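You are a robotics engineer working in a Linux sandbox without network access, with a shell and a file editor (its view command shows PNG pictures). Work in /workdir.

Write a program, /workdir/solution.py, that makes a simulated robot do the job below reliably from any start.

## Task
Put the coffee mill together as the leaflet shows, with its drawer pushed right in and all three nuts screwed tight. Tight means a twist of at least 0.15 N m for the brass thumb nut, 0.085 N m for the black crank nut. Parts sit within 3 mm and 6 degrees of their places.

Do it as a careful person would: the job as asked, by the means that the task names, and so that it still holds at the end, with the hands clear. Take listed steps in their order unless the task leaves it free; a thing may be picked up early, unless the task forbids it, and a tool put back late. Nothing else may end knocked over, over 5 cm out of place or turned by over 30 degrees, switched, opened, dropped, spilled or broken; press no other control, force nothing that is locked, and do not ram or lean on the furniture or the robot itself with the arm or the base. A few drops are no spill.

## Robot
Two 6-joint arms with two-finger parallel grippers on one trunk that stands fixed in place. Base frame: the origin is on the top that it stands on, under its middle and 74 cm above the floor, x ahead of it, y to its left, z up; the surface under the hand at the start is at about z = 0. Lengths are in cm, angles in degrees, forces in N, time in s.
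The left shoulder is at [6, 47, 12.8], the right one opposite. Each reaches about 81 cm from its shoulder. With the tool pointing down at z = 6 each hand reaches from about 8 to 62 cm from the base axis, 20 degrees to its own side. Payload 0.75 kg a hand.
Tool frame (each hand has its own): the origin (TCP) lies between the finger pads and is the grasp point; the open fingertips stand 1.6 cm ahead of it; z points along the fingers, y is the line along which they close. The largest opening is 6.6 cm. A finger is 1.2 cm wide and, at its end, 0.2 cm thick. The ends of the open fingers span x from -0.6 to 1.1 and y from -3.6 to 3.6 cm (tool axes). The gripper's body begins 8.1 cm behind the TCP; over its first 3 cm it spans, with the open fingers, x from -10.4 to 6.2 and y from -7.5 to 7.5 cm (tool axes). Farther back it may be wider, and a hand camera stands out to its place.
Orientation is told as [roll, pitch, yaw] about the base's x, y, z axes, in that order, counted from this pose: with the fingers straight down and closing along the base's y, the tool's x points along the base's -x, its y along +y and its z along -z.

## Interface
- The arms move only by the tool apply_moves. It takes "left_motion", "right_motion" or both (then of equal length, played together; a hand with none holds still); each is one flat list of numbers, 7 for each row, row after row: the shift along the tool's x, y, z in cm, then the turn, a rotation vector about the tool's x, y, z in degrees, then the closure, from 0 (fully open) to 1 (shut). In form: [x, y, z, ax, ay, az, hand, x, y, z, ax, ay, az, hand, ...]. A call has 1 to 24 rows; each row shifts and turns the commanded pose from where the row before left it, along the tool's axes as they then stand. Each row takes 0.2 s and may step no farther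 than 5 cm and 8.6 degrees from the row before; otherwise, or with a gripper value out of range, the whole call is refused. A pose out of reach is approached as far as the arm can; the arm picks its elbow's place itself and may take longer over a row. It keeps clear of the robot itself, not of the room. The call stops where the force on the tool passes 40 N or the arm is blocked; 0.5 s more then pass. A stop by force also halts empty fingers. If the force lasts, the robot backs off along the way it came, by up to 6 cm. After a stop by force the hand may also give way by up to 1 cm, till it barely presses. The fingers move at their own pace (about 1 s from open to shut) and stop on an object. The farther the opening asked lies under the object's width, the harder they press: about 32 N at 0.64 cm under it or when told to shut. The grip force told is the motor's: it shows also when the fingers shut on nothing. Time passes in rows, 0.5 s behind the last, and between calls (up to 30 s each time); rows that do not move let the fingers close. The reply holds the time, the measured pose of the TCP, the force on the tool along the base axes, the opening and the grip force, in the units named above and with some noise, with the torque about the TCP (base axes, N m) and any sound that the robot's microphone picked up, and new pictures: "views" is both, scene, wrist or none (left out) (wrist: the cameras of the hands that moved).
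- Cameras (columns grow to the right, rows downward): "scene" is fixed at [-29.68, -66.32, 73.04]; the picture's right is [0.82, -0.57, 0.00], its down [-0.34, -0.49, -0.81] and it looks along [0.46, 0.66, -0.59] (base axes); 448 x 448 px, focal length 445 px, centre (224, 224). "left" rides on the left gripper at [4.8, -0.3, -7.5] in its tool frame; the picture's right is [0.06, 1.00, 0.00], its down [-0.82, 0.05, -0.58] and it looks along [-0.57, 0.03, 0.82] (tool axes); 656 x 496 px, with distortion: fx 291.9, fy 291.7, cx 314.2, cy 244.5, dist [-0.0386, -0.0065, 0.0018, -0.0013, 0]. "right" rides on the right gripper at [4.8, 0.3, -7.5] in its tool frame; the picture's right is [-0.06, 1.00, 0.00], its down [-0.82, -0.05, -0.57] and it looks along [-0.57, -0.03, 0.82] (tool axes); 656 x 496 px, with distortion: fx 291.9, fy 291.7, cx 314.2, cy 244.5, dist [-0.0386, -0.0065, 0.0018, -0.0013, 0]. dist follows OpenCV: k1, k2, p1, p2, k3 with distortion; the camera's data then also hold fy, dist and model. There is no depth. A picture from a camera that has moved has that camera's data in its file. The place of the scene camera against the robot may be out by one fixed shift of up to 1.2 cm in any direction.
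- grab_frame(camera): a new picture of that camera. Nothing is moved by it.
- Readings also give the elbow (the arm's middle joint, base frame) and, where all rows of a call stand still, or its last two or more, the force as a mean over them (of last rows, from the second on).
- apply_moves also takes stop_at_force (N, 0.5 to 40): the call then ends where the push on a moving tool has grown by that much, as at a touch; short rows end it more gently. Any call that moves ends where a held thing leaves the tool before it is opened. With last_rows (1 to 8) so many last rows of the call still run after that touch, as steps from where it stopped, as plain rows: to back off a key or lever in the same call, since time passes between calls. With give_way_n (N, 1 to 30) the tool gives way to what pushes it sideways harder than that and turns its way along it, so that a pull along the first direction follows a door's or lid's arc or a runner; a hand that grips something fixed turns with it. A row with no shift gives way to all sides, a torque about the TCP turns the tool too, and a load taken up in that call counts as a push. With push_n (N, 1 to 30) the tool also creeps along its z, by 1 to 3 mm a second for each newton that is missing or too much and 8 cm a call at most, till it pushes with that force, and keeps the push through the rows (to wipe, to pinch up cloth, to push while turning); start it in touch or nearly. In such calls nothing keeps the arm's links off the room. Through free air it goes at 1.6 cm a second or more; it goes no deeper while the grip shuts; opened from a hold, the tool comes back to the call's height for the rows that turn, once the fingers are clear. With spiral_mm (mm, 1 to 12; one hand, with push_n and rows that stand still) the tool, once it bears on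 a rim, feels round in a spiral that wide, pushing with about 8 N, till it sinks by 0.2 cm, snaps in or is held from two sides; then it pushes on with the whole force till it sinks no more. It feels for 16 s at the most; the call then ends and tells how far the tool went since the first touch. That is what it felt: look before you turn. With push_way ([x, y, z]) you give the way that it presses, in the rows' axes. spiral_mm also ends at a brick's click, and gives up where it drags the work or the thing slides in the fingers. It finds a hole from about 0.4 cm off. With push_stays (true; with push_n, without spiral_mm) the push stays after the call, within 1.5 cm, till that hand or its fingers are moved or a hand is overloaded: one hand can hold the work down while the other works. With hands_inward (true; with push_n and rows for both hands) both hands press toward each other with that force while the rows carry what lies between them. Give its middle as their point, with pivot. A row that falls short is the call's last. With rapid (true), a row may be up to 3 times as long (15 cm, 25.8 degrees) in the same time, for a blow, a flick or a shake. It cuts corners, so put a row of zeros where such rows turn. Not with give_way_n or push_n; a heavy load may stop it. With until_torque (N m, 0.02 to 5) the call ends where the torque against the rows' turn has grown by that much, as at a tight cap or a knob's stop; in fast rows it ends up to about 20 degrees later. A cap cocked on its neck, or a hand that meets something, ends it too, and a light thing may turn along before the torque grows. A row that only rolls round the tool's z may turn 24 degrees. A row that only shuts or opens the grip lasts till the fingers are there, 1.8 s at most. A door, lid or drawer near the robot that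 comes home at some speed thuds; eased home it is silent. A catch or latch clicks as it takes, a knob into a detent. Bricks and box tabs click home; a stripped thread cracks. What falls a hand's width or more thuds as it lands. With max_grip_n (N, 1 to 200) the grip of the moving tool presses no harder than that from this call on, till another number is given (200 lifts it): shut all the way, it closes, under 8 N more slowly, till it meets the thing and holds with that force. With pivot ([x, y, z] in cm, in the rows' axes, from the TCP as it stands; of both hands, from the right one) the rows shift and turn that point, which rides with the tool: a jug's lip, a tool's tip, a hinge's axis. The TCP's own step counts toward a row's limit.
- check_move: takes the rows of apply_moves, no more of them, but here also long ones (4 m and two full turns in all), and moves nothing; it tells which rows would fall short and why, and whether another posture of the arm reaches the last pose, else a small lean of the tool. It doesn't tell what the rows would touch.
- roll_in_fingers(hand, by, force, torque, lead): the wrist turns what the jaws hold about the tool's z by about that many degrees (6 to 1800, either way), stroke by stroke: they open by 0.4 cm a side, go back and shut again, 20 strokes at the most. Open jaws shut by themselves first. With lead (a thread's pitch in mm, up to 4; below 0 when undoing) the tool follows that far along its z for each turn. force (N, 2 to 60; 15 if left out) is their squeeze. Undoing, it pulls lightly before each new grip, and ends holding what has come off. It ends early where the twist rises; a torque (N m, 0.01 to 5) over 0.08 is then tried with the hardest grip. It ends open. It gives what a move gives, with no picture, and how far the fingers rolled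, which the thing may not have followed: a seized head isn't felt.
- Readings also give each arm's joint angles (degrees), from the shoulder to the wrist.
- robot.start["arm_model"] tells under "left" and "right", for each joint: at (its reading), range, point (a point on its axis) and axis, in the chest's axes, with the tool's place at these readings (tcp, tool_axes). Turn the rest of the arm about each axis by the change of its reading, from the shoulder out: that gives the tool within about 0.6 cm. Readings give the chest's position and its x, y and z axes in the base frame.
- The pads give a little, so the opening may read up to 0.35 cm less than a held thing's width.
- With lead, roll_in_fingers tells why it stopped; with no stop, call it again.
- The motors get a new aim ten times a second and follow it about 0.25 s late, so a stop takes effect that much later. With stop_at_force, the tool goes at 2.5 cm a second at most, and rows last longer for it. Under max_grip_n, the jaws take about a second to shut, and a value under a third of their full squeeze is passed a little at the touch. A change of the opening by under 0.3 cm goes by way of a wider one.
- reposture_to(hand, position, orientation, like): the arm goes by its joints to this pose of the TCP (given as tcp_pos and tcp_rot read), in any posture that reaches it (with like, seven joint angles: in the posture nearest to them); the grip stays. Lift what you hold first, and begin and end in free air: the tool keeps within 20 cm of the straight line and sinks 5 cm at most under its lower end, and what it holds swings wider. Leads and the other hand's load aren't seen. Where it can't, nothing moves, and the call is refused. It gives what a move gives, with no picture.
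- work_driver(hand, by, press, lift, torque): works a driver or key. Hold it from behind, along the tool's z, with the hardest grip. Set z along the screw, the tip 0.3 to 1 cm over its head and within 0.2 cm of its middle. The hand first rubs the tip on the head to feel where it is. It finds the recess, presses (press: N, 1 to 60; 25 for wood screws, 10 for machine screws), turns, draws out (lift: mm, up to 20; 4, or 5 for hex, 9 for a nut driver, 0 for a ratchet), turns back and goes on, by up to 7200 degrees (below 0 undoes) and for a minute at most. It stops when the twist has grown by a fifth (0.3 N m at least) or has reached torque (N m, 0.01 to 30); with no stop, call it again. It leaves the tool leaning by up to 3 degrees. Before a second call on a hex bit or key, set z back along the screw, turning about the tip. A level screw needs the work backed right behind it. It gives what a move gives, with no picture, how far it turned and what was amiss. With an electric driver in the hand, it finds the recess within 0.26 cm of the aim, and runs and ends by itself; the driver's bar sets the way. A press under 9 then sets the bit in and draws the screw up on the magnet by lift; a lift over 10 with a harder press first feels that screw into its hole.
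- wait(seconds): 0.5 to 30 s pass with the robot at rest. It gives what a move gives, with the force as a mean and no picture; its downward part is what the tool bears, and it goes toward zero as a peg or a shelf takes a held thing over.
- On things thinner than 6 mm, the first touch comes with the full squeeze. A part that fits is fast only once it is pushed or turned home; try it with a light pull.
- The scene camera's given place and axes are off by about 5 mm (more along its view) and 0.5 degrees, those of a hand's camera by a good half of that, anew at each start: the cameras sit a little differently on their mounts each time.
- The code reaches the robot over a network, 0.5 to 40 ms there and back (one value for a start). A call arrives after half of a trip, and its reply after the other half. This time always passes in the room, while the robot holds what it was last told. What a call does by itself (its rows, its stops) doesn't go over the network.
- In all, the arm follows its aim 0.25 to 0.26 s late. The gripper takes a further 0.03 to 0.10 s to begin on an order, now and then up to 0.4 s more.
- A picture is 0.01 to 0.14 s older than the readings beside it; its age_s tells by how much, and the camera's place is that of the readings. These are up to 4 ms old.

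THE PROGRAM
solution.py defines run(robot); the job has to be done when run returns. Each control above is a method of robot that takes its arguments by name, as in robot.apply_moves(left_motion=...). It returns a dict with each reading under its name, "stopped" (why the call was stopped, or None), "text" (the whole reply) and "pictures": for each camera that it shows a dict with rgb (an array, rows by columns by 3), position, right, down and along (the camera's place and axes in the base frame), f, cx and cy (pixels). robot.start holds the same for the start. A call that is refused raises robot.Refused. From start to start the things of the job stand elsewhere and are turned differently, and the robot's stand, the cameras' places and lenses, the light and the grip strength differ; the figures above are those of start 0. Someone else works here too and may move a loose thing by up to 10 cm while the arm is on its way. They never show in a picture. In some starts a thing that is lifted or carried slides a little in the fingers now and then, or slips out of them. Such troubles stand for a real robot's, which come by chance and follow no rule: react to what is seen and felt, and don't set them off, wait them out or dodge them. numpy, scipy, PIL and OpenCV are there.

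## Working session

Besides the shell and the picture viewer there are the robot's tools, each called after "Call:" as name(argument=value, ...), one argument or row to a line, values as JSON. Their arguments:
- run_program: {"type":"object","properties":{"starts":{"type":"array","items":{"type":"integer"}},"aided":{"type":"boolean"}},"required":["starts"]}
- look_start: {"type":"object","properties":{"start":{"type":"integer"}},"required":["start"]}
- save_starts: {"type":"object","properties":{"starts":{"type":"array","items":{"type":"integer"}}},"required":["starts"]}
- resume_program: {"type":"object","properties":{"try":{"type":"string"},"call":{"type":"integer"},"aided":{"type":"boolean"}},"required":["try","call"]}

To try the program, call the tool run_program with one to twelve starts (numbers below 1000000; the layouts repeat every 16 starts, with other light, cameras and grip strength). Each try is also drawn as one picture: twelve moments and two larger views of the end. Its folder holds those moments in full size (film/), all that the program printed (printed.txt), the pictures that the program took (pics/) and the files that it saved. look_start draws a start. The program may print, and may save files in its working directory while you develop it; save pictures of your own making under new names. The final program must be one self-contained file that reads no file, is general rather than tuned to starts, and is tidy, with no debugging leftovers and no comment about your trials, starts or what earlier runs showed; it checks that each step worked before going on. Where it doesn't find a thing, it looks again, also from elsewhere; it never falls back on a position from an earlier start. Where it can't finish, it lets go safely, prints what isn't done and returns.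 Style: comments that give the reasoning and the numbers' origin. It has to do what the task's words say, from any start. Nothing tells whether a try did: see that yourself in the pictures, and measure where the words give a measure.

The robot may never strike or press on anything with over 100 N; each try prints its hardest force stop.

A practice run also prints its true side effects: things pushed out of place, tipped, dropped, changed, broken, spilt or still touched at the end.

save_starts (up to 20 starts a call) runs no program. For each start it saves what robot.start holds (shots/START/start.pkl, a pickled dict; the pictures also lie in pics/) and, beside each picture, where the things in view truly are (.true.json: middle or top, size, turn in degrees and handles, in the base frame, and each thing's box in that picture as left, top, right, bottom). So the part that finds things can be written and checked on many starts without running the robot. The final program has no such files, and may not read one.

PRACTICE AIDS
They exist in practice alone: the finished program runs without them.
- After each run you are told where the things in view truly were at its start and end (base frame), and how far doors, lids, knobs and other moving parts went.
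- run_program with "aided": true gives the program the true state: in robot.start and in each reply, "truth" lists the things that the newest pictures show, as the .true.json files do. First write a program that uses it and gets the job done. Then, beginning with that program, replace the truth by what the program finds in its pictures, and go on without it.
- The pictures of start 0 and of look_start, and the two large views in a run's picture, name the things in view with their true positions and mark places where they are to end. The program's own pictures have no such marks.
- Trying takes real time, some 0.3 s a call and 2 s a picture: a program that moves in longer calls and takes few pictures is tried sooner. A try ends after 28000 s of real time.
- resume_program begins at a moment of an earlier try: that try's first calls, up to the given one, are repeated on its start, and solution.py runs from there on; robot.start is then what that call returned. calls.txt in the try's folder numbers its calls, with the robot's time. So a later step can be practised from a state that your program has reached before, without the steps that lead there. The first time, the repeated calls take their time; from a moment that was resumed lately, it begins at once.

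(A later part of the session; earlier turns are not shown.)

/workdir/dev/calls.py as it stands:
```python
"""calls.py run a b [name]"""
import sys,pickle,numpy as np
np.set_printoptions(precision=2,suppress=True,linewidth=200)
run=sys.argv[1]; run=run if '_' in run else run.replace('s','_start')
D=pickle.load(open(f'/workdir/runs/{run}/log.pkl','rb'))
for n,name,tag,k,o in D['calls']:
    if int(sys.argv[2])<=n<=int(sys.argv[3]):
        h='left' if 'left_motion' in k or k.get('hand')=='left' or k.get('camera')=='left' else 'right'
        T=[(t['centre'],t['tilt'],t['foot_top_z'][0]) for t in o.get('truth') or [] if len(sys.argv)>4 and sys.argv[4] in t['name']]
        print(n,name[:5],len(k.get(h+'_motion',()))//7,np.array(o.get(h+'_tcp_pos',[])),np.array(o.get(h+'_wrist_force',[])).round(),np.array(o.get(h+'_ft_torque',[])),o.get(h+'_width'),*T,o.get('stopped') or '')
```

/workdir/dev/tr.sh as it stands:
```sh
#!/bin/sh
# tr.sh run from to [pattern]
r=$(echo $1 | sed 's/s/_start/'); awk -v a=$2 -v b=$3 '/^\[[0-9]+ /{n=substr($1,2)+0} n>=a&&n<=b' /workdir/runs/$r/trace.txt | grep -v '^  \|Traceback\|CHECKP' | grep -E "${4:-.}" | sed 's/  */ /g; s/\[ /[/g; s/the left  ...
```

```bash
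cd /workdir; W=230 dev/tr.sh 018s0 190 350 'STROKE|TWIST|press|DONE|seek' | sed 's/TRUE//g'; echo; W=230 dev/tr.sh 018s0 540 700 'STROKE|TWIST|press|DONE|seek'| sed 's/TRUE//g'
```

```text
[194 218] press -> None {} (18.87 1.72 14.60 y-149.4 t0.9) F [-0. 2. 3.]  [18.5, 1.9] y135 t0 z10.0 []
[198 221] DONE hopper 0.06 fit 0.80/829 [0.1 -0.05 0.11 0.09 0.09 0.03] cpu 32
[226 257] press -> None {} (13.59 7.61 13.83 y-135.2 t2.2) F [3. 21. 9.]  [12.9, 7.6] y58 t0 z11.1 []
[237 270] STROKE [-0.03 0.1 1.23] 1.930 159.926 [-0.14 0.07 0.02] [2. 15. 4.] []  [12.9, 7.7] y98 t1 z12.0  [18.5, 2.0] y29 t0 z6.3  [18.5, 2.0] y-90 t0 z0.0
[242 281] STROKE [-0.18 -0.06 1.17] 1.950 159.546 [0.29 -0.14 0.09] [-2. -14. -4.] []  [12.8, 7.5] y136 t0 z11.0  [18.4, 1.9] y29 t0 z6.3  [18.4, 1.9] y-89 t0 z0.0
[247 293] STROKE [-0.23 0.2 1.47] 1.970 159.366 [-0.12 -0.08 0.02] [0. 9. 1.] []  [12.8, 7.6] y179 t0 z10.9  [18.4, 2.0] y29 t0 z6.3  [18.4, 2.0] y-90 t0 z0.0
[252 304] STROKE [-0.19 -0. 1.36] 1.940 159.892 [-0.16 -0.02 0.08] [1. 10. 3.] []  [12.8, 7.6] y-140 t0 z10.8  [18.4, 2.0] y29 t0 z6.3  [18.4, 2.0] y-90 t0 z0.0
[257 316] STROKE [-0.29 -0. 1.13] 1.960 159.833 [0.26 -0.16 0.05] [-2. -14. -2.] []  [12.7, 7.5] y-98 t0 z10.7  [18.3, 2.0] y29 t0 z6.3  [18.3, 2.0] y-90 t0 z0.0
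[262 327] STROKE [-0.44 0.15 1.28] 1.930 159.736 [0.38 -0.21 0.03] [-4. -20. -6.] []  [12.6, 7.5] y-58 t0 z10.7  [18.2, 2.0] y29 t0 z6.3  [18.2, 2.0] y-90 t0 z0.0
[267 339] STROKE [-0.6 0.12 1.03] 1.920 159.569 [-0.2 -0.22 0.01] [0. 8. 0.] []  [12.4, 7.5] y-13 t0 z10.6  [18.0, 2.0] y29 t0 z6.3  [18.0, 2.0] y-89 t0 z0.0
[272 351] STROKE [-1.59 0.56 1.14] 0.000 144.135 [-0.16 0. 0.01] [0. 20. 6.] ['the torque grew by the amount asked; ']  [11.7, 6.9] y83 t0 z10.5  [17.6, 1.6] y31 t0 z6.3  [17.6, 1.6] y-87 t0 z0.0
[273 352] TWIST 145.944 0.030  [11.7, 6.9] y83 t0 z10.5  [17.6, 1.6] y31 t0 z6.3  [17.6, 1.6] y-87 t0 z0.0 []
[274 352] TWIST 148.423 0.040  [11.7, 6.9] y83 t0 z10.5  [17.6, 1.6] y31 t0 z6.3  [17.6, 1.6] y-87 t0 z0.0 []
[275 353] TWIST 151.119 0.000  [11.7, 6.9] y83 t0 z10.5  [17.6, 1.6] y31 t0 z6.3  [17.6, 1.6] y-87 t0 z0.0 []
[276 354] TWIST 153.499 0.050  [11.7, 6.9] y83 t0 z10.5  [17.6, 1.6] y31 t0 z6.3  [17.6, 1.6] y-87 t0 z0.0 []
[277 355] TWIST 155.879 0.010  [11.7, 6.9] y83 t0 z10.5  [17.6, 1.6] y31 t0 z6.3  [17.6, 1.6] y-87 t0 z0.0 []
[278 356] TWIST 158.268 0.000  [11.7, 6.9] y83 t0 z10.5  [17.6, 1.6] y31 t0 z6.3  [17.6, 1.6] y-87 t0 z0.0 []
[279 357] TWIST 160.852 0.040  [11.7, 6.9] y83 t0 z10.5  [17.6, 1.6] y31 t0 z6.3  [17.6, 1.6] y-87 t0 z0.0 []
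[280 358] TWIST 163.443 0.060  [11.7, 6.9] y83 t0 z10.5  [17.6, 1.6] y31 t0 z6.3  [17.6, 1.6] y-87 t0 z0.0 []
[281 359] TWIST 165.959 0.020  [11.7, 6.9] y83 t0 z10.5  [17.6, 1.6] y31 t0 z6.3  [17.6, 1.6] y-87 t0 z0.0 []
[282 360] TWIST 168.348 0.020  [11.7, 6.9] y83 t0 z10.5  [17.6, 1.6] y31 t0 z6.3  [17.6, 1.6] y-87 t0 z0.0 []
[283 361] TWIST 171.036 0.010  [11.7, 6.9] y83 t0 z10.5  [17.6, 1.6] y31 t0 z6.3  [17.6, 1.6] y-87 t0 z0.0 []
[284 362] TWIST 173.618 0.000  [11.7, 6.9] y83 t0 z10.5  [17.6, 1.6] y31 t0 z6.3  [17.6, 1.6] y-87 t0 z0.0 []
[288 367] DONE first thumb nut fit 0.70/126 [-0. -0.01 0.09 0.03 -0.32 0.08] cpu 37
[318 400] press -> None {} (23.98 -3.91 13.97 y152.6 t1.5) F [4. 10. 8.]  [23.5, -3.7] y-19 t0 z11.1 []
[335 422] STROKE [0. -0.17 0.48] 1.930 159.778 [0.04 -0.13 0.02] [-1. -2. 4.] []  [23.5, -3.7] y22 t0 z11.0  [17.6, 1.6] y31 t0 z6.3  [17.6, 1.6] y-87 t0 z0.0
[340 434] STROKE [0.02 -0.03 0.31] 1.940 159.520 [-0.3 0.06 0.07] [2. 3. 4.] []  [23.5, -3.7] y63 t0 z10.9  [17.6, 1.6] y31 t0 z6.3  [17.6, 1.6] y-87 t0 z0.0
[345 447] STROKE [0.02 -0.05 0.24] 1.920 159.691 [-0.04 -0.07 -0.01] [1. 0. 0.] []  [23.5, -3.7] y103 t0 z10.8  [17.6, 1.6] y31 t0 z6.3  [17.6, 1.6] y-87 t0 z0.0
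[350 458] STROKE [0.01 -0.04 0.12] 1.940 159.571 [0.15 -0.17 0.1 ] [-2. -6. 0.] []  [23.5, -3.7] y144 t0 z10.8  [17.6, 1.6] y31 t0 z6.3  [17.6, 1.6] y-87 t0 z0.0

[568 743] press -> None {} (18.44 1.40 19.93 y-147.6 t1.7) F [4. 16. 10.]  [17.9, 1.6] y34 t2 z18.1 []
[569 760] press -> None {'spiral_mm': 4} (18.18 1.07 19.41 y-147.1 t3.4) F [3. 13. 15.]  [17.7, 1.2] y33 t2 z17.8 ['went: [-0.23, -0.32, -0.52]']
[586 778] STROKE [-0.14 -0.07 0.73] 2.090 160.084 [-0.25 0.09 0.01] [4. 16. 4.] []  [17.7, 1.4] y72 t1 z17.8  [17.7, 1.5] y111 t1 z6.3  [17.6, 1.6] y-87 t0 z0.0
[591 789] STROKE [-0.01 -0.05 0.95] 2.200 159.473 [0.24 -0.17 0.06] [1. 3. 0.] []  [17.8, 1.4] y113 t2 z17.7  [17.7, 1.5] y-71 t1 z6.3  [17.6, 1.6] y-87 t0 z0.0
[596 800] STROKE [-0.04 -0.01 0.96] 2.190 159.937 [0.25 -0.12 0.01] [1. 4. 0.] []  [17.8, 1.5] y154 t1 z17.7  [17.7, 1.5] y54 t1 z6.3  [17.6, 1.6] y-87 t0 z0.0
[601 811] STROKE [-0.05 -0.02 0.97] 2.180 159.616 [0.01 0.05 -0.01] [3. 10. 3.] []  [17.7, 1.5] y-165 t1 z17.7  [17.7, 1.5] y175 t1 z6.3  [17.6, 1.6] y-87 t0 z0.0
[606 823] STROKE [-0.08 -0.06 0.88] 2.190 159.936 [0.01 0. 0.02] [3. 11. 3.] []  [17.7, 1.4] y-123 t1 z17.7  [17.6, 1.5] y-54 t1 z6.3  [17.6, 1.6] y-87 t0 z0.0
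[611 835] STROKE [-0.09 -0.07 0.86] 2.160 159.755 [0.17 -0.15 0.02] [0. -0. 0.] []  [17.7, 1.5] y-83 t1 z17.6  [17.7, 1.5] y94 t1 z6.3  [17.6, 1.6] y-87 t0 z0.0
[616 845] STROKE [-0.06 -0.04 0.74] 2.090 159.413 [0.24 -0.2 0.03] [-1. -6. 0.] []  [17.7, 1.6] y-43 t1 z17.6  [17.6, 1.6] y154 t1 z6.3  [17.6, 1.6] y-87 t0 z0.0
[621 856] STROKE [-0.13 -0.04 0.69] 2.070 159.875 [0.19 -0.05 0.01] [-0. -1. 0.] []  [17.7, 1.5] y21 t1 z17.6  [17.7, 1.5] y-66 t1 z6.3  [17.6, 1.6] y-87 t0 z0.0
[626 866] STROKE [-0.08 -0.03 0.47] 1.960 159.804 [0.3 -0.18 0.03] [1. 4. -0.] []  [17.8, 1.4] y61 t1 z17.6  [17.7, 1.5] y-23 t1 z6.3  [17.6, 1.6] y-87 t0 z0.0
[631 877] STROKE [-0.09 -0.05 0.49] 2.000 159.822 [-0.06 0.14 0.03] [2. 6. 2.] []  [17.7, 1.5] y102 t1 z17.6  [17.7, 1.5] y29 t1 z6.3  [17.6, 1.6] y-87 t0 z0.0
[636 889] STROKE [-0.11 -0.05 0.42] 2.020 159.440 [-0.23 -0.04 0.02] [2. 8. 4.] []  [17.7, 1.5] y142 t1 z17.6  [17.7, 1.5] y71 t1 z6.3  [17.6, 1.6] y-87 t0 z0.0
[641 900] STROKE [-0.1 -0.07 0.39] 2.010 160.025 [-0.17 -0.04 0.01] [0. 2. 2.] []  [17.7, 1.5] y-175 t1 z17.6  [17.7, 1.5] y150 t1 z6.3  [17.6, 1.6] y-87 t0 z0.0
[646 911] STROKE [-0.03 -0.03 0.32] 1.990 159.856 [-0.26 0.01 0. ] [3. 11. 4.] []  [17.8, 1.4] y-133 t1 z17.6  [17.7, 1.5] y-126 t1 z6.3  [17.6, 1.6] y-87 t0 z0.0
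[651 922] STROKE [-0.01 0.03 0.19] 1.930 159.621 [-0.04 -0.1 0.03] [2. 10. 3.] []  [17.8, 1.6] y-91 t1 z17.6  [17.7, 1.6] y-27 t1 z6.3  [17.6, 1.6] y-87 t0 z0.0
[657 932] DONE crank nut fit 0.39/71 [0.03 0. -0.2 0.03 0.18 -0.01] cpu 62
```

```bash
cd /workdir; W=200 dev/tr.sh 018s6 440 700 'STROKE|TWIST|press|DONE|seek'| sed 's/TRUE//g'; python dev/calls.py 018s1 116 128 'ring burr' | cut -c1-150
```

```text
[445 565] press -> None {} (17.51 1.95 16.18 y74.4 t0.9) F [2. 14. 8.]  [18.1, 1.9] y-82 t0 z14.0 []
[449 568] DONE cover 0.11 fit 0.85/473 [-0.09 0.06 0.13 0.01 -0.2 0.03] cpu 52
[479 600] press -> None {} (17.55 1.78 16.93 y75.2 t1.3) F [4. 16. 8.]  [18.2, 1.9] y-90 t1 z15.2 []
[484 605] DONE collar -0.22 fit 0.87/194 [-0.03 0.02 -0.24 -0.88 -0.73 -0.28] cpu 55
[518 639] press -> None {} (17.51 1.76 18.03 y74.6 t1.2) F [3. 16. 9.]  [18.2, 0.8] y-90 t1 z15.9 []
[523 644] DONE crank -0.01 fit 0.87/399 [0.03 -0.09 -0.01 -0.75 0.47 0.01] cpu 58
[551 674] press -> None {} (17.45 1.49 19.97 y-148.7 t14.0) F [2. 12. 10.]  [18.3, 1.8] y57 t14 z17.9 []
[552 691] press -> None {'spiral_mm': 4} (17.44 1.91 19.34 y-148.8 t15.1) F [-0. 0. 17.]  [18.2, 2.2] y61 t1 z17.8 ['went: [-0.02, 0.4, -0.64]']
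[553 693] press -> None {} (17.43 1.93 19.32 y-148.7 t15.1) F [-1. -7. 11.]  [18.2, 2.2] y62 t1 z17.8 []
[554 710] press -> None {'spiral_mm': 6} (17.34 1.60 19.16 y-149.6 t15.9) F [0. -7. 7.]  [18.1, 1.8] y63 t1 z17.8 ['went: [-0.08, -0.34, -0.18]']
[570 727] STROKE [-0.04 0.01 0.48] 1.970 159.875 [-0.02 -0.05 0.01] [0. 4. 0.] []  [18.3, 1.8] y95 t1 z17.8  [18.3, 1.9] y-148 t1 z6.3  [18.2, 1.9] y-90 t0 z0.0
[575 737] STROKE [0.03 0.06 0.68] 2.060 159.102 [-0.3 0.02 0.02] [4. 14. 6.] []  [18.3, 1.8] y136 t1 z17.7  [18.3, 1.9] y-24 t1 z6.3  [18.2, 1.9] y-90 t0 z0.0
[580 748] STROKE [-0.03 -0.01 0.66] 2.080 160.119 [-0.28 0.19 0.02] [1. 5. 1.] []  [18.3, 1.8] y176 t1 z17.7  [18.2, 1.9] y135 t1 z6.3  [18.2, 1.9] y-90 t0 z0.0
[585 759] STROKE [-0.01 0.06 0.58] 2.060 160.056 [-0.19 0.06 0. ] [0. 4. 2.] []  [18.3, 1.9] y-143 t1 z17.7  [18.2, 1.9] y-174 t1 z6.3  [18.2, 1.9] y-90 t0 z0.0
[590 770] STROKE [0.01 -0.01 0.5 ] 2.080 159.647 [0.31 -0.09 0.01] [-2. -9. -0.] []  [18.3, 1.8] y-101 t1 z17.6  [18.2, 1.9] y45 t1 z6.3  [18.2, 1.9] y-90 t0 z0.0
[595 780] STROKE [-0.01 0.08 0.43] 2.060 159.392 [-0.35 0. 0.03] [2. 7. 5.] []  [18.3, 1.9] y-60 t0 z17.6  [18.2, 1.9] y-160 t0 z6.3  [18.2, 1.9] y-90 t0 z0.0
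[600 792] STROKE [-0.01 0.03 0.4 ] 1.990 159.459 [-0.37 0.17 0.07] [3. 12. 7.] []  [18.3, 1.9] y-17 t0 z17.6  [18.3, 1.9] y20 t0 z6.3  [18.2, 1.9] y-90 t0 z0.0
[605 803] STROKE [0.03 0.01 0.36] 2.010 159.675 [-0.24 0.02 0.03] [3. 5. 2.] []  [18.3, 1.9] y23 t1 z17.5  [18.3, 1.9] y-142 t1 z6.3  [18.2, 1.9] y-90 t0 z0.0
[610 814] STROKE [0.06 0.08 0.17] 1.940 159.636 [0.33 -0.08 0.04] [-1. -5. -0.] []  [18.3, 1.9] y64 t1 z17.5  [18.3, 1.9] y115 t1 z6.3  [18.2, 1.9] y-90 t0 z0.0
[615 824] STROKE [0.02 0.1 0.17] 1.980 159.858 [-0.33 0.04 0.04] [2. 4. 3.] []  [18.3, 1.9] y104 t1 z17.4  [18.2, 1.9] y-109 t1 z6.3  [18.2, 1.9] y-90 t0 z0.0
[620 835] STROKE [0.04 0.09 0.05] 1.980 159.405 [-0.22 -0.14 0. ] [0. 2. 1.] []  [18.3, 1.8] y145 t1 z17.4  [18.3, 1.9] y40 t1 z6.3  [18.2, 1.9] y-90 t0 z0.0
[625 846] STROKE [0.04 0.11 -0.03] 1.980 159.543 [0.33 -0.3 -0.01] [-2. -5. 0.] []  [18.3, 1.9] y-174 t1 z17.3  [18.2, 1.9] y-75 t1 z6.3  [18.2, 1.9] y-90 t0 z0.0
[630 857] STROKE [0.01 0.01 -0.13] 1.970 159.501 [0.16 -0.23 0.02] [-3. -13. -1.] []  [18.3, 1.8] y-132 t1 z17.3  [18.2, 1.9] y115 t1 z6.3  [18.2, 1.9] y-90 t0 z0.0
[635 867] STROKE [0.02 0.17 -0.1 ] 1.950 159.348 [-0.1 -0.03 0.05] [2. 7. 4.] []  [18.3, 1.9] y-90 t1 z17.2  [18.3, 1.9] y7 t1 z6.3  [18.2, 1.9] y-90 t0 z0.0
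[641 876] DONE crank nut fit 0.60/72 [0.02 0.03 0.06 -0.22 0.06 0.17] cpu 62
116 apply 24 [10.09 32.86 15.21] [ 3. -7.  0.] [-0.19 -0.07 -0.04] 6.6 
117 apply 8 [ 9.74 34.17  5.74] [-0. -1.  6.] [0.21 0.12 0.09] 6.6 
118 grab_ 0 [] [] [] None ([11.0, 34.2, 1.1], 0, 0.0) 
119 apply 2 [ 9.78 34.45  5.75] [ 3. -7. -2.] [-0.26  0.02  0.1 ] 6.6 ([11.0, 34.2, 1.1], 0, 0.0) 
120 apply 2 [ 9.79 34.42  4.3 ] [ 1. -2.  4.] [0.21 0.14 0.06] 6.6 ([11.0, 34.2, 1.1], 0, 0.0) 
121 grab_ 0 [] [] [] None ([11.0, 34.2, 1.1], 0, 0.0) 
122 apply 2 [ 9.77 34.46  3.86] [ 1. -1.  4.] [0.19 0.14 0.1 ] 6.6 ([11.0, 34.2, 1.1], 0, 0.0) 
123 apply 2 [ 9.76 34.41  3.67] [ 1. -0.  4.] [ 0.25 -0.03 -0.06] 6.6 ([11.0, 34.2, 1.1], 0, 0.0) 
124 apply 2 [ 9.73 34.45  3.49] [ 2. -1.  4.] [ 0.27 -0.01 -0.07] 6.6 ([11.0, 34.2, 1.1], 0, 0.0) 
125 apply 2 [ 9.74 34.41  3.25] [-0. -2.  5.] [ 0.26 -0.01  0.  ] 6.6 ([11.0, 34.2, 1.1], 0, 0.0) 
126 apply 1 [ 9.74 34.42  3.23] [-0.  0.  6.] [-0.02 -0.1  -0.05] 4.74 ([11.0, 34.3, 1.1], 0, 0.0) 
127 apply 4 [ 9.56 34.31  5.85] [0. 2. 1.] [0.05 0.08 0.04] 0.0 ([10.7, 34.2, 1.1], 0, 0.0) stopped in row 4 (left hand): the held thing left the tool
128 grab_ 0 [] [] [] None ([10.7, 34.2, 1.1], 0, 0.0) 
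```

```bash
cd /workdir; ls; ls src dev; wc -l src/*.py; cat dev/mk.sh; cat src/a_geo.py
```

```text
__pycache__
dev
pics
runs
shots
solution.py
src
start0
tmp
dev:
calls.py
dbg.py
dims.py
e1.py
e2.py
e3.py
e4.py
e5.py
e6.py
e7.py
e8.py
e9.py
fake.py
geo.py
hand.py
harness.py
kin.py
lg.py
lib0.py
main.py
mk.sh
mont.py
prof.py
sheet.py
show.py
t1.py
t10.py
t11.py
t12.py
t13.py
t14.py
t15.py
t16.py
t17.py
t18.py
t19.py
t2.py
t20.py
t21.py
t22.py
t23.py
t24.py
t25.py
t3.py
t4.py
t5.py
t6.py
t7.py
t8.py
t9.py
tr.sh
x1.py

src:
a_geo.py
b_vis.py
c_arm.py
d_parts.py
e_find.py
f_cell.py
g_hand.py
h_mill.py
  214 src/a_geo.py
  155 src/b_vis.py
  350 src/c_arm.py
   82 src/d_parts.py
  223 src/e_find.py
  112 src/f_cell.py
  146 src/g_hand.py
  169 src/h_mill.py
 1451 total
#!/bin/sh
# usage: mk.sh 'json config' [checkpoint] [experiment file]
cd /workdir; cat src/[a-z]_*.py dev/harness.py dev/main.py $3 > solution.py; echo "$1" > tmp/dev.json; [ -n "$2" ] && echo /workdir/runs/$2 > tmp/resume.txt; python -m py_compile solution.py
"""Put the coffee mill together with two soft arms and their hand cameras.

The arms' readings are some degrees and millimetres off, and the parts fit to within a millimetre.
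So every part is placed by sight: the outlines of the mill and of the held part are fitted in one and
the same picture, which gives the one's place against the other whatever the arm's errors are.

Units are cm, degrees and N.  A pose is a 4 x 4 matrix.
"""
import itertools
from collections import namedtuple

import cv2
import numpy as np
from scipy.spatial import cKDTree


# ------------------------------------------------------------------------------------------ geometry

inv = np.linalg.inv
norm = np.linalg.norm


def unit(v):
    v = np.asarray(v, float)
    return v / (norm(v, axis=-1, keepdims=True) + 1e-12)


def rot(vector):
    return cv2.Rodrigues(np.radians(np.asarray(vector, float)))[0]


def rotvec(pose):
    sine = (pose[[2, 0, 1], [1, 2, 0]] - pose[[1, 2, 0], [2, 0, 1]]) / 2
    if norm(sine) < 1e-3 and pose[0, 0] + pose[1, 1] + pose[2, 2] > 2:  # OpenCV rounds tiny turns to none
        return np.degrees(sine)
    return np.degrees(cv2.Rodrigues(pose[:3, :3])[0].ravel())


def frame(point=(0, 0, 0), turn=(0, 0, 0)):
    """A pose from a point and a rotation matrix or rotation vector."""
    pose = np.eye(4)
    pose[:3, 3] = point
    pose[:3, :3] = turn if np.ndim(turn) == 2 else rot(turn)
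    return pose


def twist(six):
    return frame(six[:3], six[3:6])


def flat(x, y, yaw=0.0, z=0.0):
    return frame((x, y, z), (0, 0, yaw))


def raised(pose, height):
    return frame((0, 0, height)) @ pose


def apply(pose, points):
    return np.asarray(points) @ pose[:3, :3].T + pose[:3, 3]


def gap(goal, pose):
    """Shift and turn that lead from pose to goal, along the axes that both are given in."""
    return np.concatenate([goal[:3, 3] - pose[:3, 3], rotvec(goal[:3, :3] @ pose[:3, :3].T)])


def between(start, end, share):
    step = gap(end, start) * share
    return frame(start[:3, 3] + step[:3], rot(step[3:]) @ start[:3, :3])


def yaw_of(pose):
    return np.degrees(np.arctan2(pose[1, 0] - pose[0, 1], pose[0, 0] + pose[1, 1]))


def tilt_of(pose):
    return np.degrees(np.arccos(np.clip(pose[2, 2], -1, 1)))


def wrap(angle, period=360):
    return (angle + period / 2) % period - period / 2


FINGERS_DOWN = np.diag([-1.0, 1, -1])


def hand_pose(point, yaw, lean=0.0):
    """The tool at a point, fingers down.  A lean below 0 points them away from the camera's side."""
    return frame(point, rot((0, 0, yaw)) @ rot((0, lean, 0)) @ FINGERS_DOWN)


# -------------------------------------------------------------------------------------------- shapes
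# A solid is a loft: a stack of loops with equally many points, running up its outside.

def loop(radius, z, centre=(0, 0), n=36):
    angle = np.arange(n) * 2 * np.pi / n
    return np.column_stack([centre[0] + radius * np.cos(angle), centre[1] + radius * np.sin(angle),
                            np.full(n, float(z))])


def hexagon(across, z, n=36):
    """With a flat facing the x axis."""
    return loop(across / 2 / np.cos(np.radians(wrap(np.arange(n) * 360 / n, 60))), z, n=n)


def notched(radius, depth, z):
    """With twelve notches, one of them on the x axis."""
    return loop(radius - depth * (np.arange(36) % 3 == 0), z)


def square(half, corner, z, n=36):
    angle = np.radians(np.arange(4)[:, None] * 90 + np.linspace(0, 90, n // 4)).ravel()
    signs = np.repeat([[1, 1], [-1, 1], [-1, -1], [1, -1]], n // 4, axis=0)
    rim = signs * (half - corner) + corner * np.column_stack([np.cos(angle), np.sin(angle)])
    return np.column_stack([rim, np.full(n, float(z))])


def rect(x0, x1, y0, y1, z):
    return np.array([[x1, y1, z], [x0, y1, z], [x0, y0, z], [x1, y0, z]], float)


def capped(*loops):
    return np.array([loops[0] * 0 + loops[0].mean(0), *loops, loops[-1] * 0 + loops[-1].mean(0)])


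def ring(*loops):
    return np.array([*loops, loops[0]])


def turned(profile, centre=(0, 0), n=36):
    return [loop(radius, z, centre, n) for radius, z in profile]


def box(x0, x1, y0, y1, z0, z1):
    return capped(rect(x0, x1, y0, y1, z0), rect(x0, x1, y0, y1, z1))


def along_x(loft):
    """Lays a loft's z along -x, so that its x points up."""
    return loft @ rot((0, -90, 0)).T


class Shape:
    """Solids as triangles, as samples along their edges (for outlines) and as a cloud (for clearance)."""

    def __init__(self, *lofts, pitch=0.1):
        self.lofts = lofts
        self.corners = corners = np.concatenate([loft.reshape(-1, 3) for loft in lofts])
        triangles, edges, first = [], [], 0
        for loft in lofts:
            rows, n = loft.shape[:2]
            here = first + np.arange(rows * n).reshape(rows, n)
            first += rows * n
            beside = np.roll(here, -1, 1)
            a, b, c, d = here[:-1], beside[:-1], beside[1:], here[1:]
            faces = unit(np.cross(corners[c] - corners[a], corners[d] - corners[b]))
            triangles += [np.stack(t, -1).reshape(-1, 3) for t in ((a, b, c), (a, c, d))]
            for ends, other in ((b, np.roll(faces, 1, 0)), (d, np.roll(faces, 1, 1))):
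                edges.append((a.ravel(), ends.ravel(), other.reshape(-1, 3), faces.reshape(-1, 3)))
        triangles = np.concatenate(triangles)
        a, b, c = np.moveaxis(corners[triangles], 1, 0)
        area = norm(np.cross(b - a, c - a), axis=1) / 2
        self.triangles = triangles[area > 1e-7]

        # A Kronecker sequence spreads the cloud evenly over the surface: about one point per 0.3 cm^2.
        k = np.arange(np.clip(int(area.sum() / 0.3), 200, 3500)) + 0.5
        face = np.searchsorted(np.cumsum(area), k / len(k) * area.sum())
        u, v = np.sqrt(k * 0.7549 % 1)[:, None], (k * 0.5698 % 1)[:, None]
        self.cloud = a[face] * (1 - u) + b[face] * u * (1 - v) + c[face] * u * v
        self.bounds = np.array([corners.min(0), corners.max(0)])

        start, end, side1, side2 = (np.concatenate(column) for column in zip(*edges))
        length, bend = norm(corners[start] - corners[end], axis=1), (side1 * side2).sum(1)
        count = np.where((length > 1e-5) & (bend < 0.9999), np.maximum(1, np.round(length / pitch)), 0).astype(int)
        edge = np.repeat(np.arange(len(count)), count)
        share = (np.arange(len(edge)) - np.repeat(np.cumsum(count) - count, count) + 0.5) / count[edge]
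        self.ends, self.share = (start[edge], end[edge]), share[:, None]
        self.points = corners[start[edge]] * (1 - self.share) + corners[end[edge]] * self.share
        self.tangents = unit(corners[end[edge]] - corners[start[edge]])
        self.sides = side1[edge], side2[edge]
        self.outward = unit(side1[edge] + side2[edge])
        self.sharp = bend[edge] < np.cos(np.radians(28))  # gentler bends are the facets of a round

    def outline(self, pose, others=()):
        """The edge samples that a camera sees (pose: in its axes), and which of them end a face's view."""
        to_eye = inv(pose)[:3, 3] - self.points
        faces1, faces2 = ((side * to_eye).sum(1) > 0 for side in self.sides)
        index = np.flatnonzero((faces1 != faces2) | (self.sharp & faces1 & faces2))
        lifted = apply(pose, self.points[index] + 0.015 * self.outward[index])
        seen = lifted[:, 2] > 1
        for shape, where in (*others, (self, pose)):
            seen[seen] = ~shape.hides(where, lifted[seen])
        return index[seen], (faces1 != faces2)[index[seen]]

    def hides(self, pose, points):
        """Which of these points lie behind the shape; both are given in a camera's axes."""
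        corners, hidden = apply(pose, self.corners), np.zeros(len(points), bool)
        # Only points within the shape's bounds in the picture need the test against each triangle.
        rays, span = (p[:, :2] / np.maximum(p[:, 2:], 1e-3) for p in (points, corners))
        near = np.flatnonzero(((rays > span.min(0)) & (rays < span.max(0))).all(1) & (points[:, 2] > corners[:, 2].min()))
        if len(near):
            a, b, c = np.moveaxis(corners[self.triangles], 1, 0)
            normal = np.cross(b - a, c - a)
            depth = (normal * a).sum(1)
            front = depth < 0
            points = points[near].astype(np.float32)
            covered = points @ normal[front].T.astype(np.float32) < depth[front].astype(np.float32)
            for p, q in ((a, b), (b, c), (c, a)):
                covered &= points @ np.cross(p[front], q[front]).T.astype(np.float32) <= 0
            hidden[near] = covered.any(1)
        return hidden
```

```bash
cd /workdir; cat src/b_vis.py
```

```text
# ------------------------------------------------------------------------------------------ pictures

class View:
    """A hand camera's picture.  pose is the camera's best known place; fingers is what they hide."""

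    def __init__(self, picture):
        self.rgb = picture["rgb"]
        self.height, self.width = self.rgb.shape[:2]
        self.focal = float(picture["f"]), float(picture["fy"])
        self.centre = float(picture["cx"]), float(picture["cy"])
        self.lens = [float(k) for k in picture["dist"]]
        left, _, right = np.linalg.svd(np.column_stack([picture[axis] for axis in ("right", "down", "along")]))
        self.told = self.pose = frame(picture["position"], left @ right)
        self.smooth = cv2.GaussianBlur(self.rgb.astype(np.float32), (0, 0), 0.7)
        self.fingers = ()

    def pixels(self, points):
        """Where points, given in the camera's axes, show."""
        depth = np.maximum(points[..., 2], 0.3)
        x, y = points[..., 0] / depth, points[..., 1] / depth
        r2 = np.minimum(x * x + y * y, 2.6)  # past the picture's corner the lens formula folds back
        k1, k2, p1, p2 = self.lens[:4]
        gain = 1 + k1 * r2 + k2 * r2 * r2
        bent = [x * gain + 2 * p1 * x * y + p2 * (r2 + 2 * x * x), y * gain + 2 * p2 * x * y + p1 * (r2 + 2 * y * y)]
        return np.stack([bent[k] * self.focal[k] + self.centre[k] for k in (0, 1)], -1)

    def within(self, pixels, margin=3):
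        u, v = pixels[..., 0], pixels[..., 1]
        return (u > margin) & (u < self.width - 1 - margin) & (v > margin) & (v < self.height - 1 - margin)

    def sample(self, pixels, image=None):
        pixels = pixels.astype(np.float32)
        return cv2.remap(self.smooth if image is None else image, pixels[..., 0], pixels[..., 1], cv2.INTER_LINEAR,
                         borderMode=cv2.BORDER_REPLICATE)

    def cover(self, shape, pose):
        """The pixels that a shape covers (pose: in the camera's axes)."""
        mask = np.zeros((self.height, self.width), np.uint8)
        points = apply(pose, shape.corners)
        ahead = (points[shape.triangles, 2] > 0.3).all(1)
        for triangle in np.round(self.pixels(points)[shape.triangles[ahead]]).astype(np.int32):
            cv2.fillConvexPoly(mask, triangle, 1)
        return mask


# How well a step from one colour (inside) to another (outside) suits an edge.  Logarithms make that
# independent of the light; the 12 keeps the grain of dark pixels from counting.

def any_step(inside, outside):
    return norm(np.log((inside + 12) / (outside + 12)), axis=-1)


def dark_inside(inside, outside):
    return np.log((outside + 12) / (inside + 12)).mean(-1)


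def wood_inside(inside, outside):
    step = np.log((inside + 12) / (outside + 12))
    return 2 * np.maximum(step[..., 0] - step[..., 1], 0) + 0.3 * norm(step, axis=-1)


class Outline:
    """A shape's edges against those of a picture.  pose(x) is its place in the camera's axes."""

    def __init__(self, view, shape, pose, others=(), step=any_step, keep=None):
        self.view, self.shape, self.pose, self.step, self.keep = view, shape, pose, step, keep
        self.others, self.drawn = (*view.fingers, *others), None

    def search(self, x, reach):
        """Notes the four strongest edges of the picture within reach pixels across each sample."""
        shape, view, pose = self.shape, self.view, self.pose(x)
        if self.drawn is None or norm(gap(pose, self.drawn) / [1, 1, 1, 10, 10, 10]) > 0.1:
            self.drawn, self.visible = pose, shape.outline(pose, self.others)
        index, rim = self.visible
        at, ahead, out = (view.pixels(apply(pose, shape.points[index] + 0.01 * way))
                          for way in (0, shape.tangents[index], shape.outward[index]))
        along = unit(ahead - at)
        across = along[:, ::-1] * [1, -1]
        across *= np.where(((out - at) * across).sum(1) < 0, -1, 1)[:, None]
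        wanted = np.flatnonzero(view.within(at) & (self.keep(shape.points[index]) if self.keep else True))
        cells = np.round(at[wanted] / 2.5) @ [1, 4096]  # closer samples would only repeat the same pixels
        wanted = wanted[np.unique(cells, return_index=True)[1]]
        self.index, self.at, self.across, along, rim = (a[wanted] for a in (index, at, across, along, rim))
        self.offsets = self.strengths = np.zeros((0, 4))
        if not len(wanted):
            return
        steps = np.arange(-reach - 3, reach + 3.1)
        lines = self.at[:, None] + steps[:, None] * self.across[:, None]
        colour = sum(view.sample(lines + side * along[:, None]) for side in (-1.5, 0, 1.5)) / 3
        slope = norm(colour[:, 2:] - colour[:, :-2], axis=-1)
        before, peak, after = slope[:, :-2], slope[:, 1:-1], slope[:, 2:]
        inside, outside = colour[:, :-4], colour[:, 4:]
        strength = np.where(rim[:, None], self.step(inside, outside), any_step(inside, outside))
        is_edge = (peak > before) & (peak >= after) & (peak > 4) & view.within(lines[:, 2:-2], 2)
        strength = np.maximum(strength - 0.06, 0) * is_edge  # wood grain and noise stay under 6 %
        offset = steps[2:-2] + is_edge * 0.5 * (before - after) / np.minimum(before - 2 * peak + after, -1e-6)
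        best = np.argsort(-strength, axis=1)[:, :4]
        self.offsets = np.take_along_axis(offset, best, 1)
        self.strengths = np.take_along_axis(strength / (strength + 0.25), best, 1)

    def shift(self, x):
        """How far, in pixels across the edge, each sample has gone since the search."""
        return ((self.view.pixels(apply(self.pose(x), self.shape.points[self.index])) - self.at) * self.across).sum(1)

    def hits(self, x, within=1.2):
        return ((np.abs(self.offsets - self.shift(x)[:, None]) < within) & (self.strengths > 0.1)).any(1)

    def match(self, x):
        """How much edge lies right on the outline, per sample; finer than a count of hits."""
        self.search(x, 3)
        return (self.strengths * np.exp(-2 * self.offsets ** 2)).max(1).sum() / (len(self.index) + 5)


class Fit:
    """Lays outlines on their pictures' edges, starting from x, with a prior of 0 and spread sigma.

    Each round pulls the samples toward the edges within its blur (pixels).  score is the share of
    the samples that end on an edge, count their number, and cov the covariance of x.
    """

    def __init__(self, outlines, x, sigma, blurs):
        x, prior = np.array(x, float), 1 / np.square(np.array(sigma, float))
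        for blur in blurs:
            for outline in outlines:
                outline.search(x, int(2.5 * blur + 2))
            slopes = np.column_stack([np.concatenate([o.shift(x + nudge) for o in outlines]) / 1e-3
                                      for nudge in 1e-3 * np.eye(len(x))])
            offsets = np.concatenate([o.offsets for o in outlines])
            strengths = np.concatenate([o.strengths for o in outlines])
            step = np.zeros(len(x))
            for width in blur * np.linspace(1, 0.65, 8):
                pull = strengths * np.exp(-0.5 * ((offsets - (slopes @ step)[:, None]) / width) ** 2)
                total = pull.sum(1)
                aim = (pull * offsets).sum(1) / (total + 1e-9)
                weight = total / (total + 0.25) / (4 * width ** 2)  # neighbours err alike: four count as one
                normal = (slopes * weight[:, None]).T @ slopes + np.diag(prior)
                step = np.linalg.solve(normal, slopes.T @ (weight * aim) - prior * x)
            x += step
        hits = np.concatenate([o.hits(x) for o in outlines])
        self.outlines, self.x, self.cov = outlines, x, inv(normal)
        self.count, self.score = len(hits), hits.sum() / (len(hits) + 5)


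def best_fit(make_outlines, starts, sigma, blurs, enough=1.0):
    """The best of the fits from several starting points."""
    best = None
    for start in starts:
        fit = Fit(make_outlines(), start, sigma, blurs)
        if best is None or fit.score > best.score:
            best = fit
        if best.score >= enough:
            break
    return best
```

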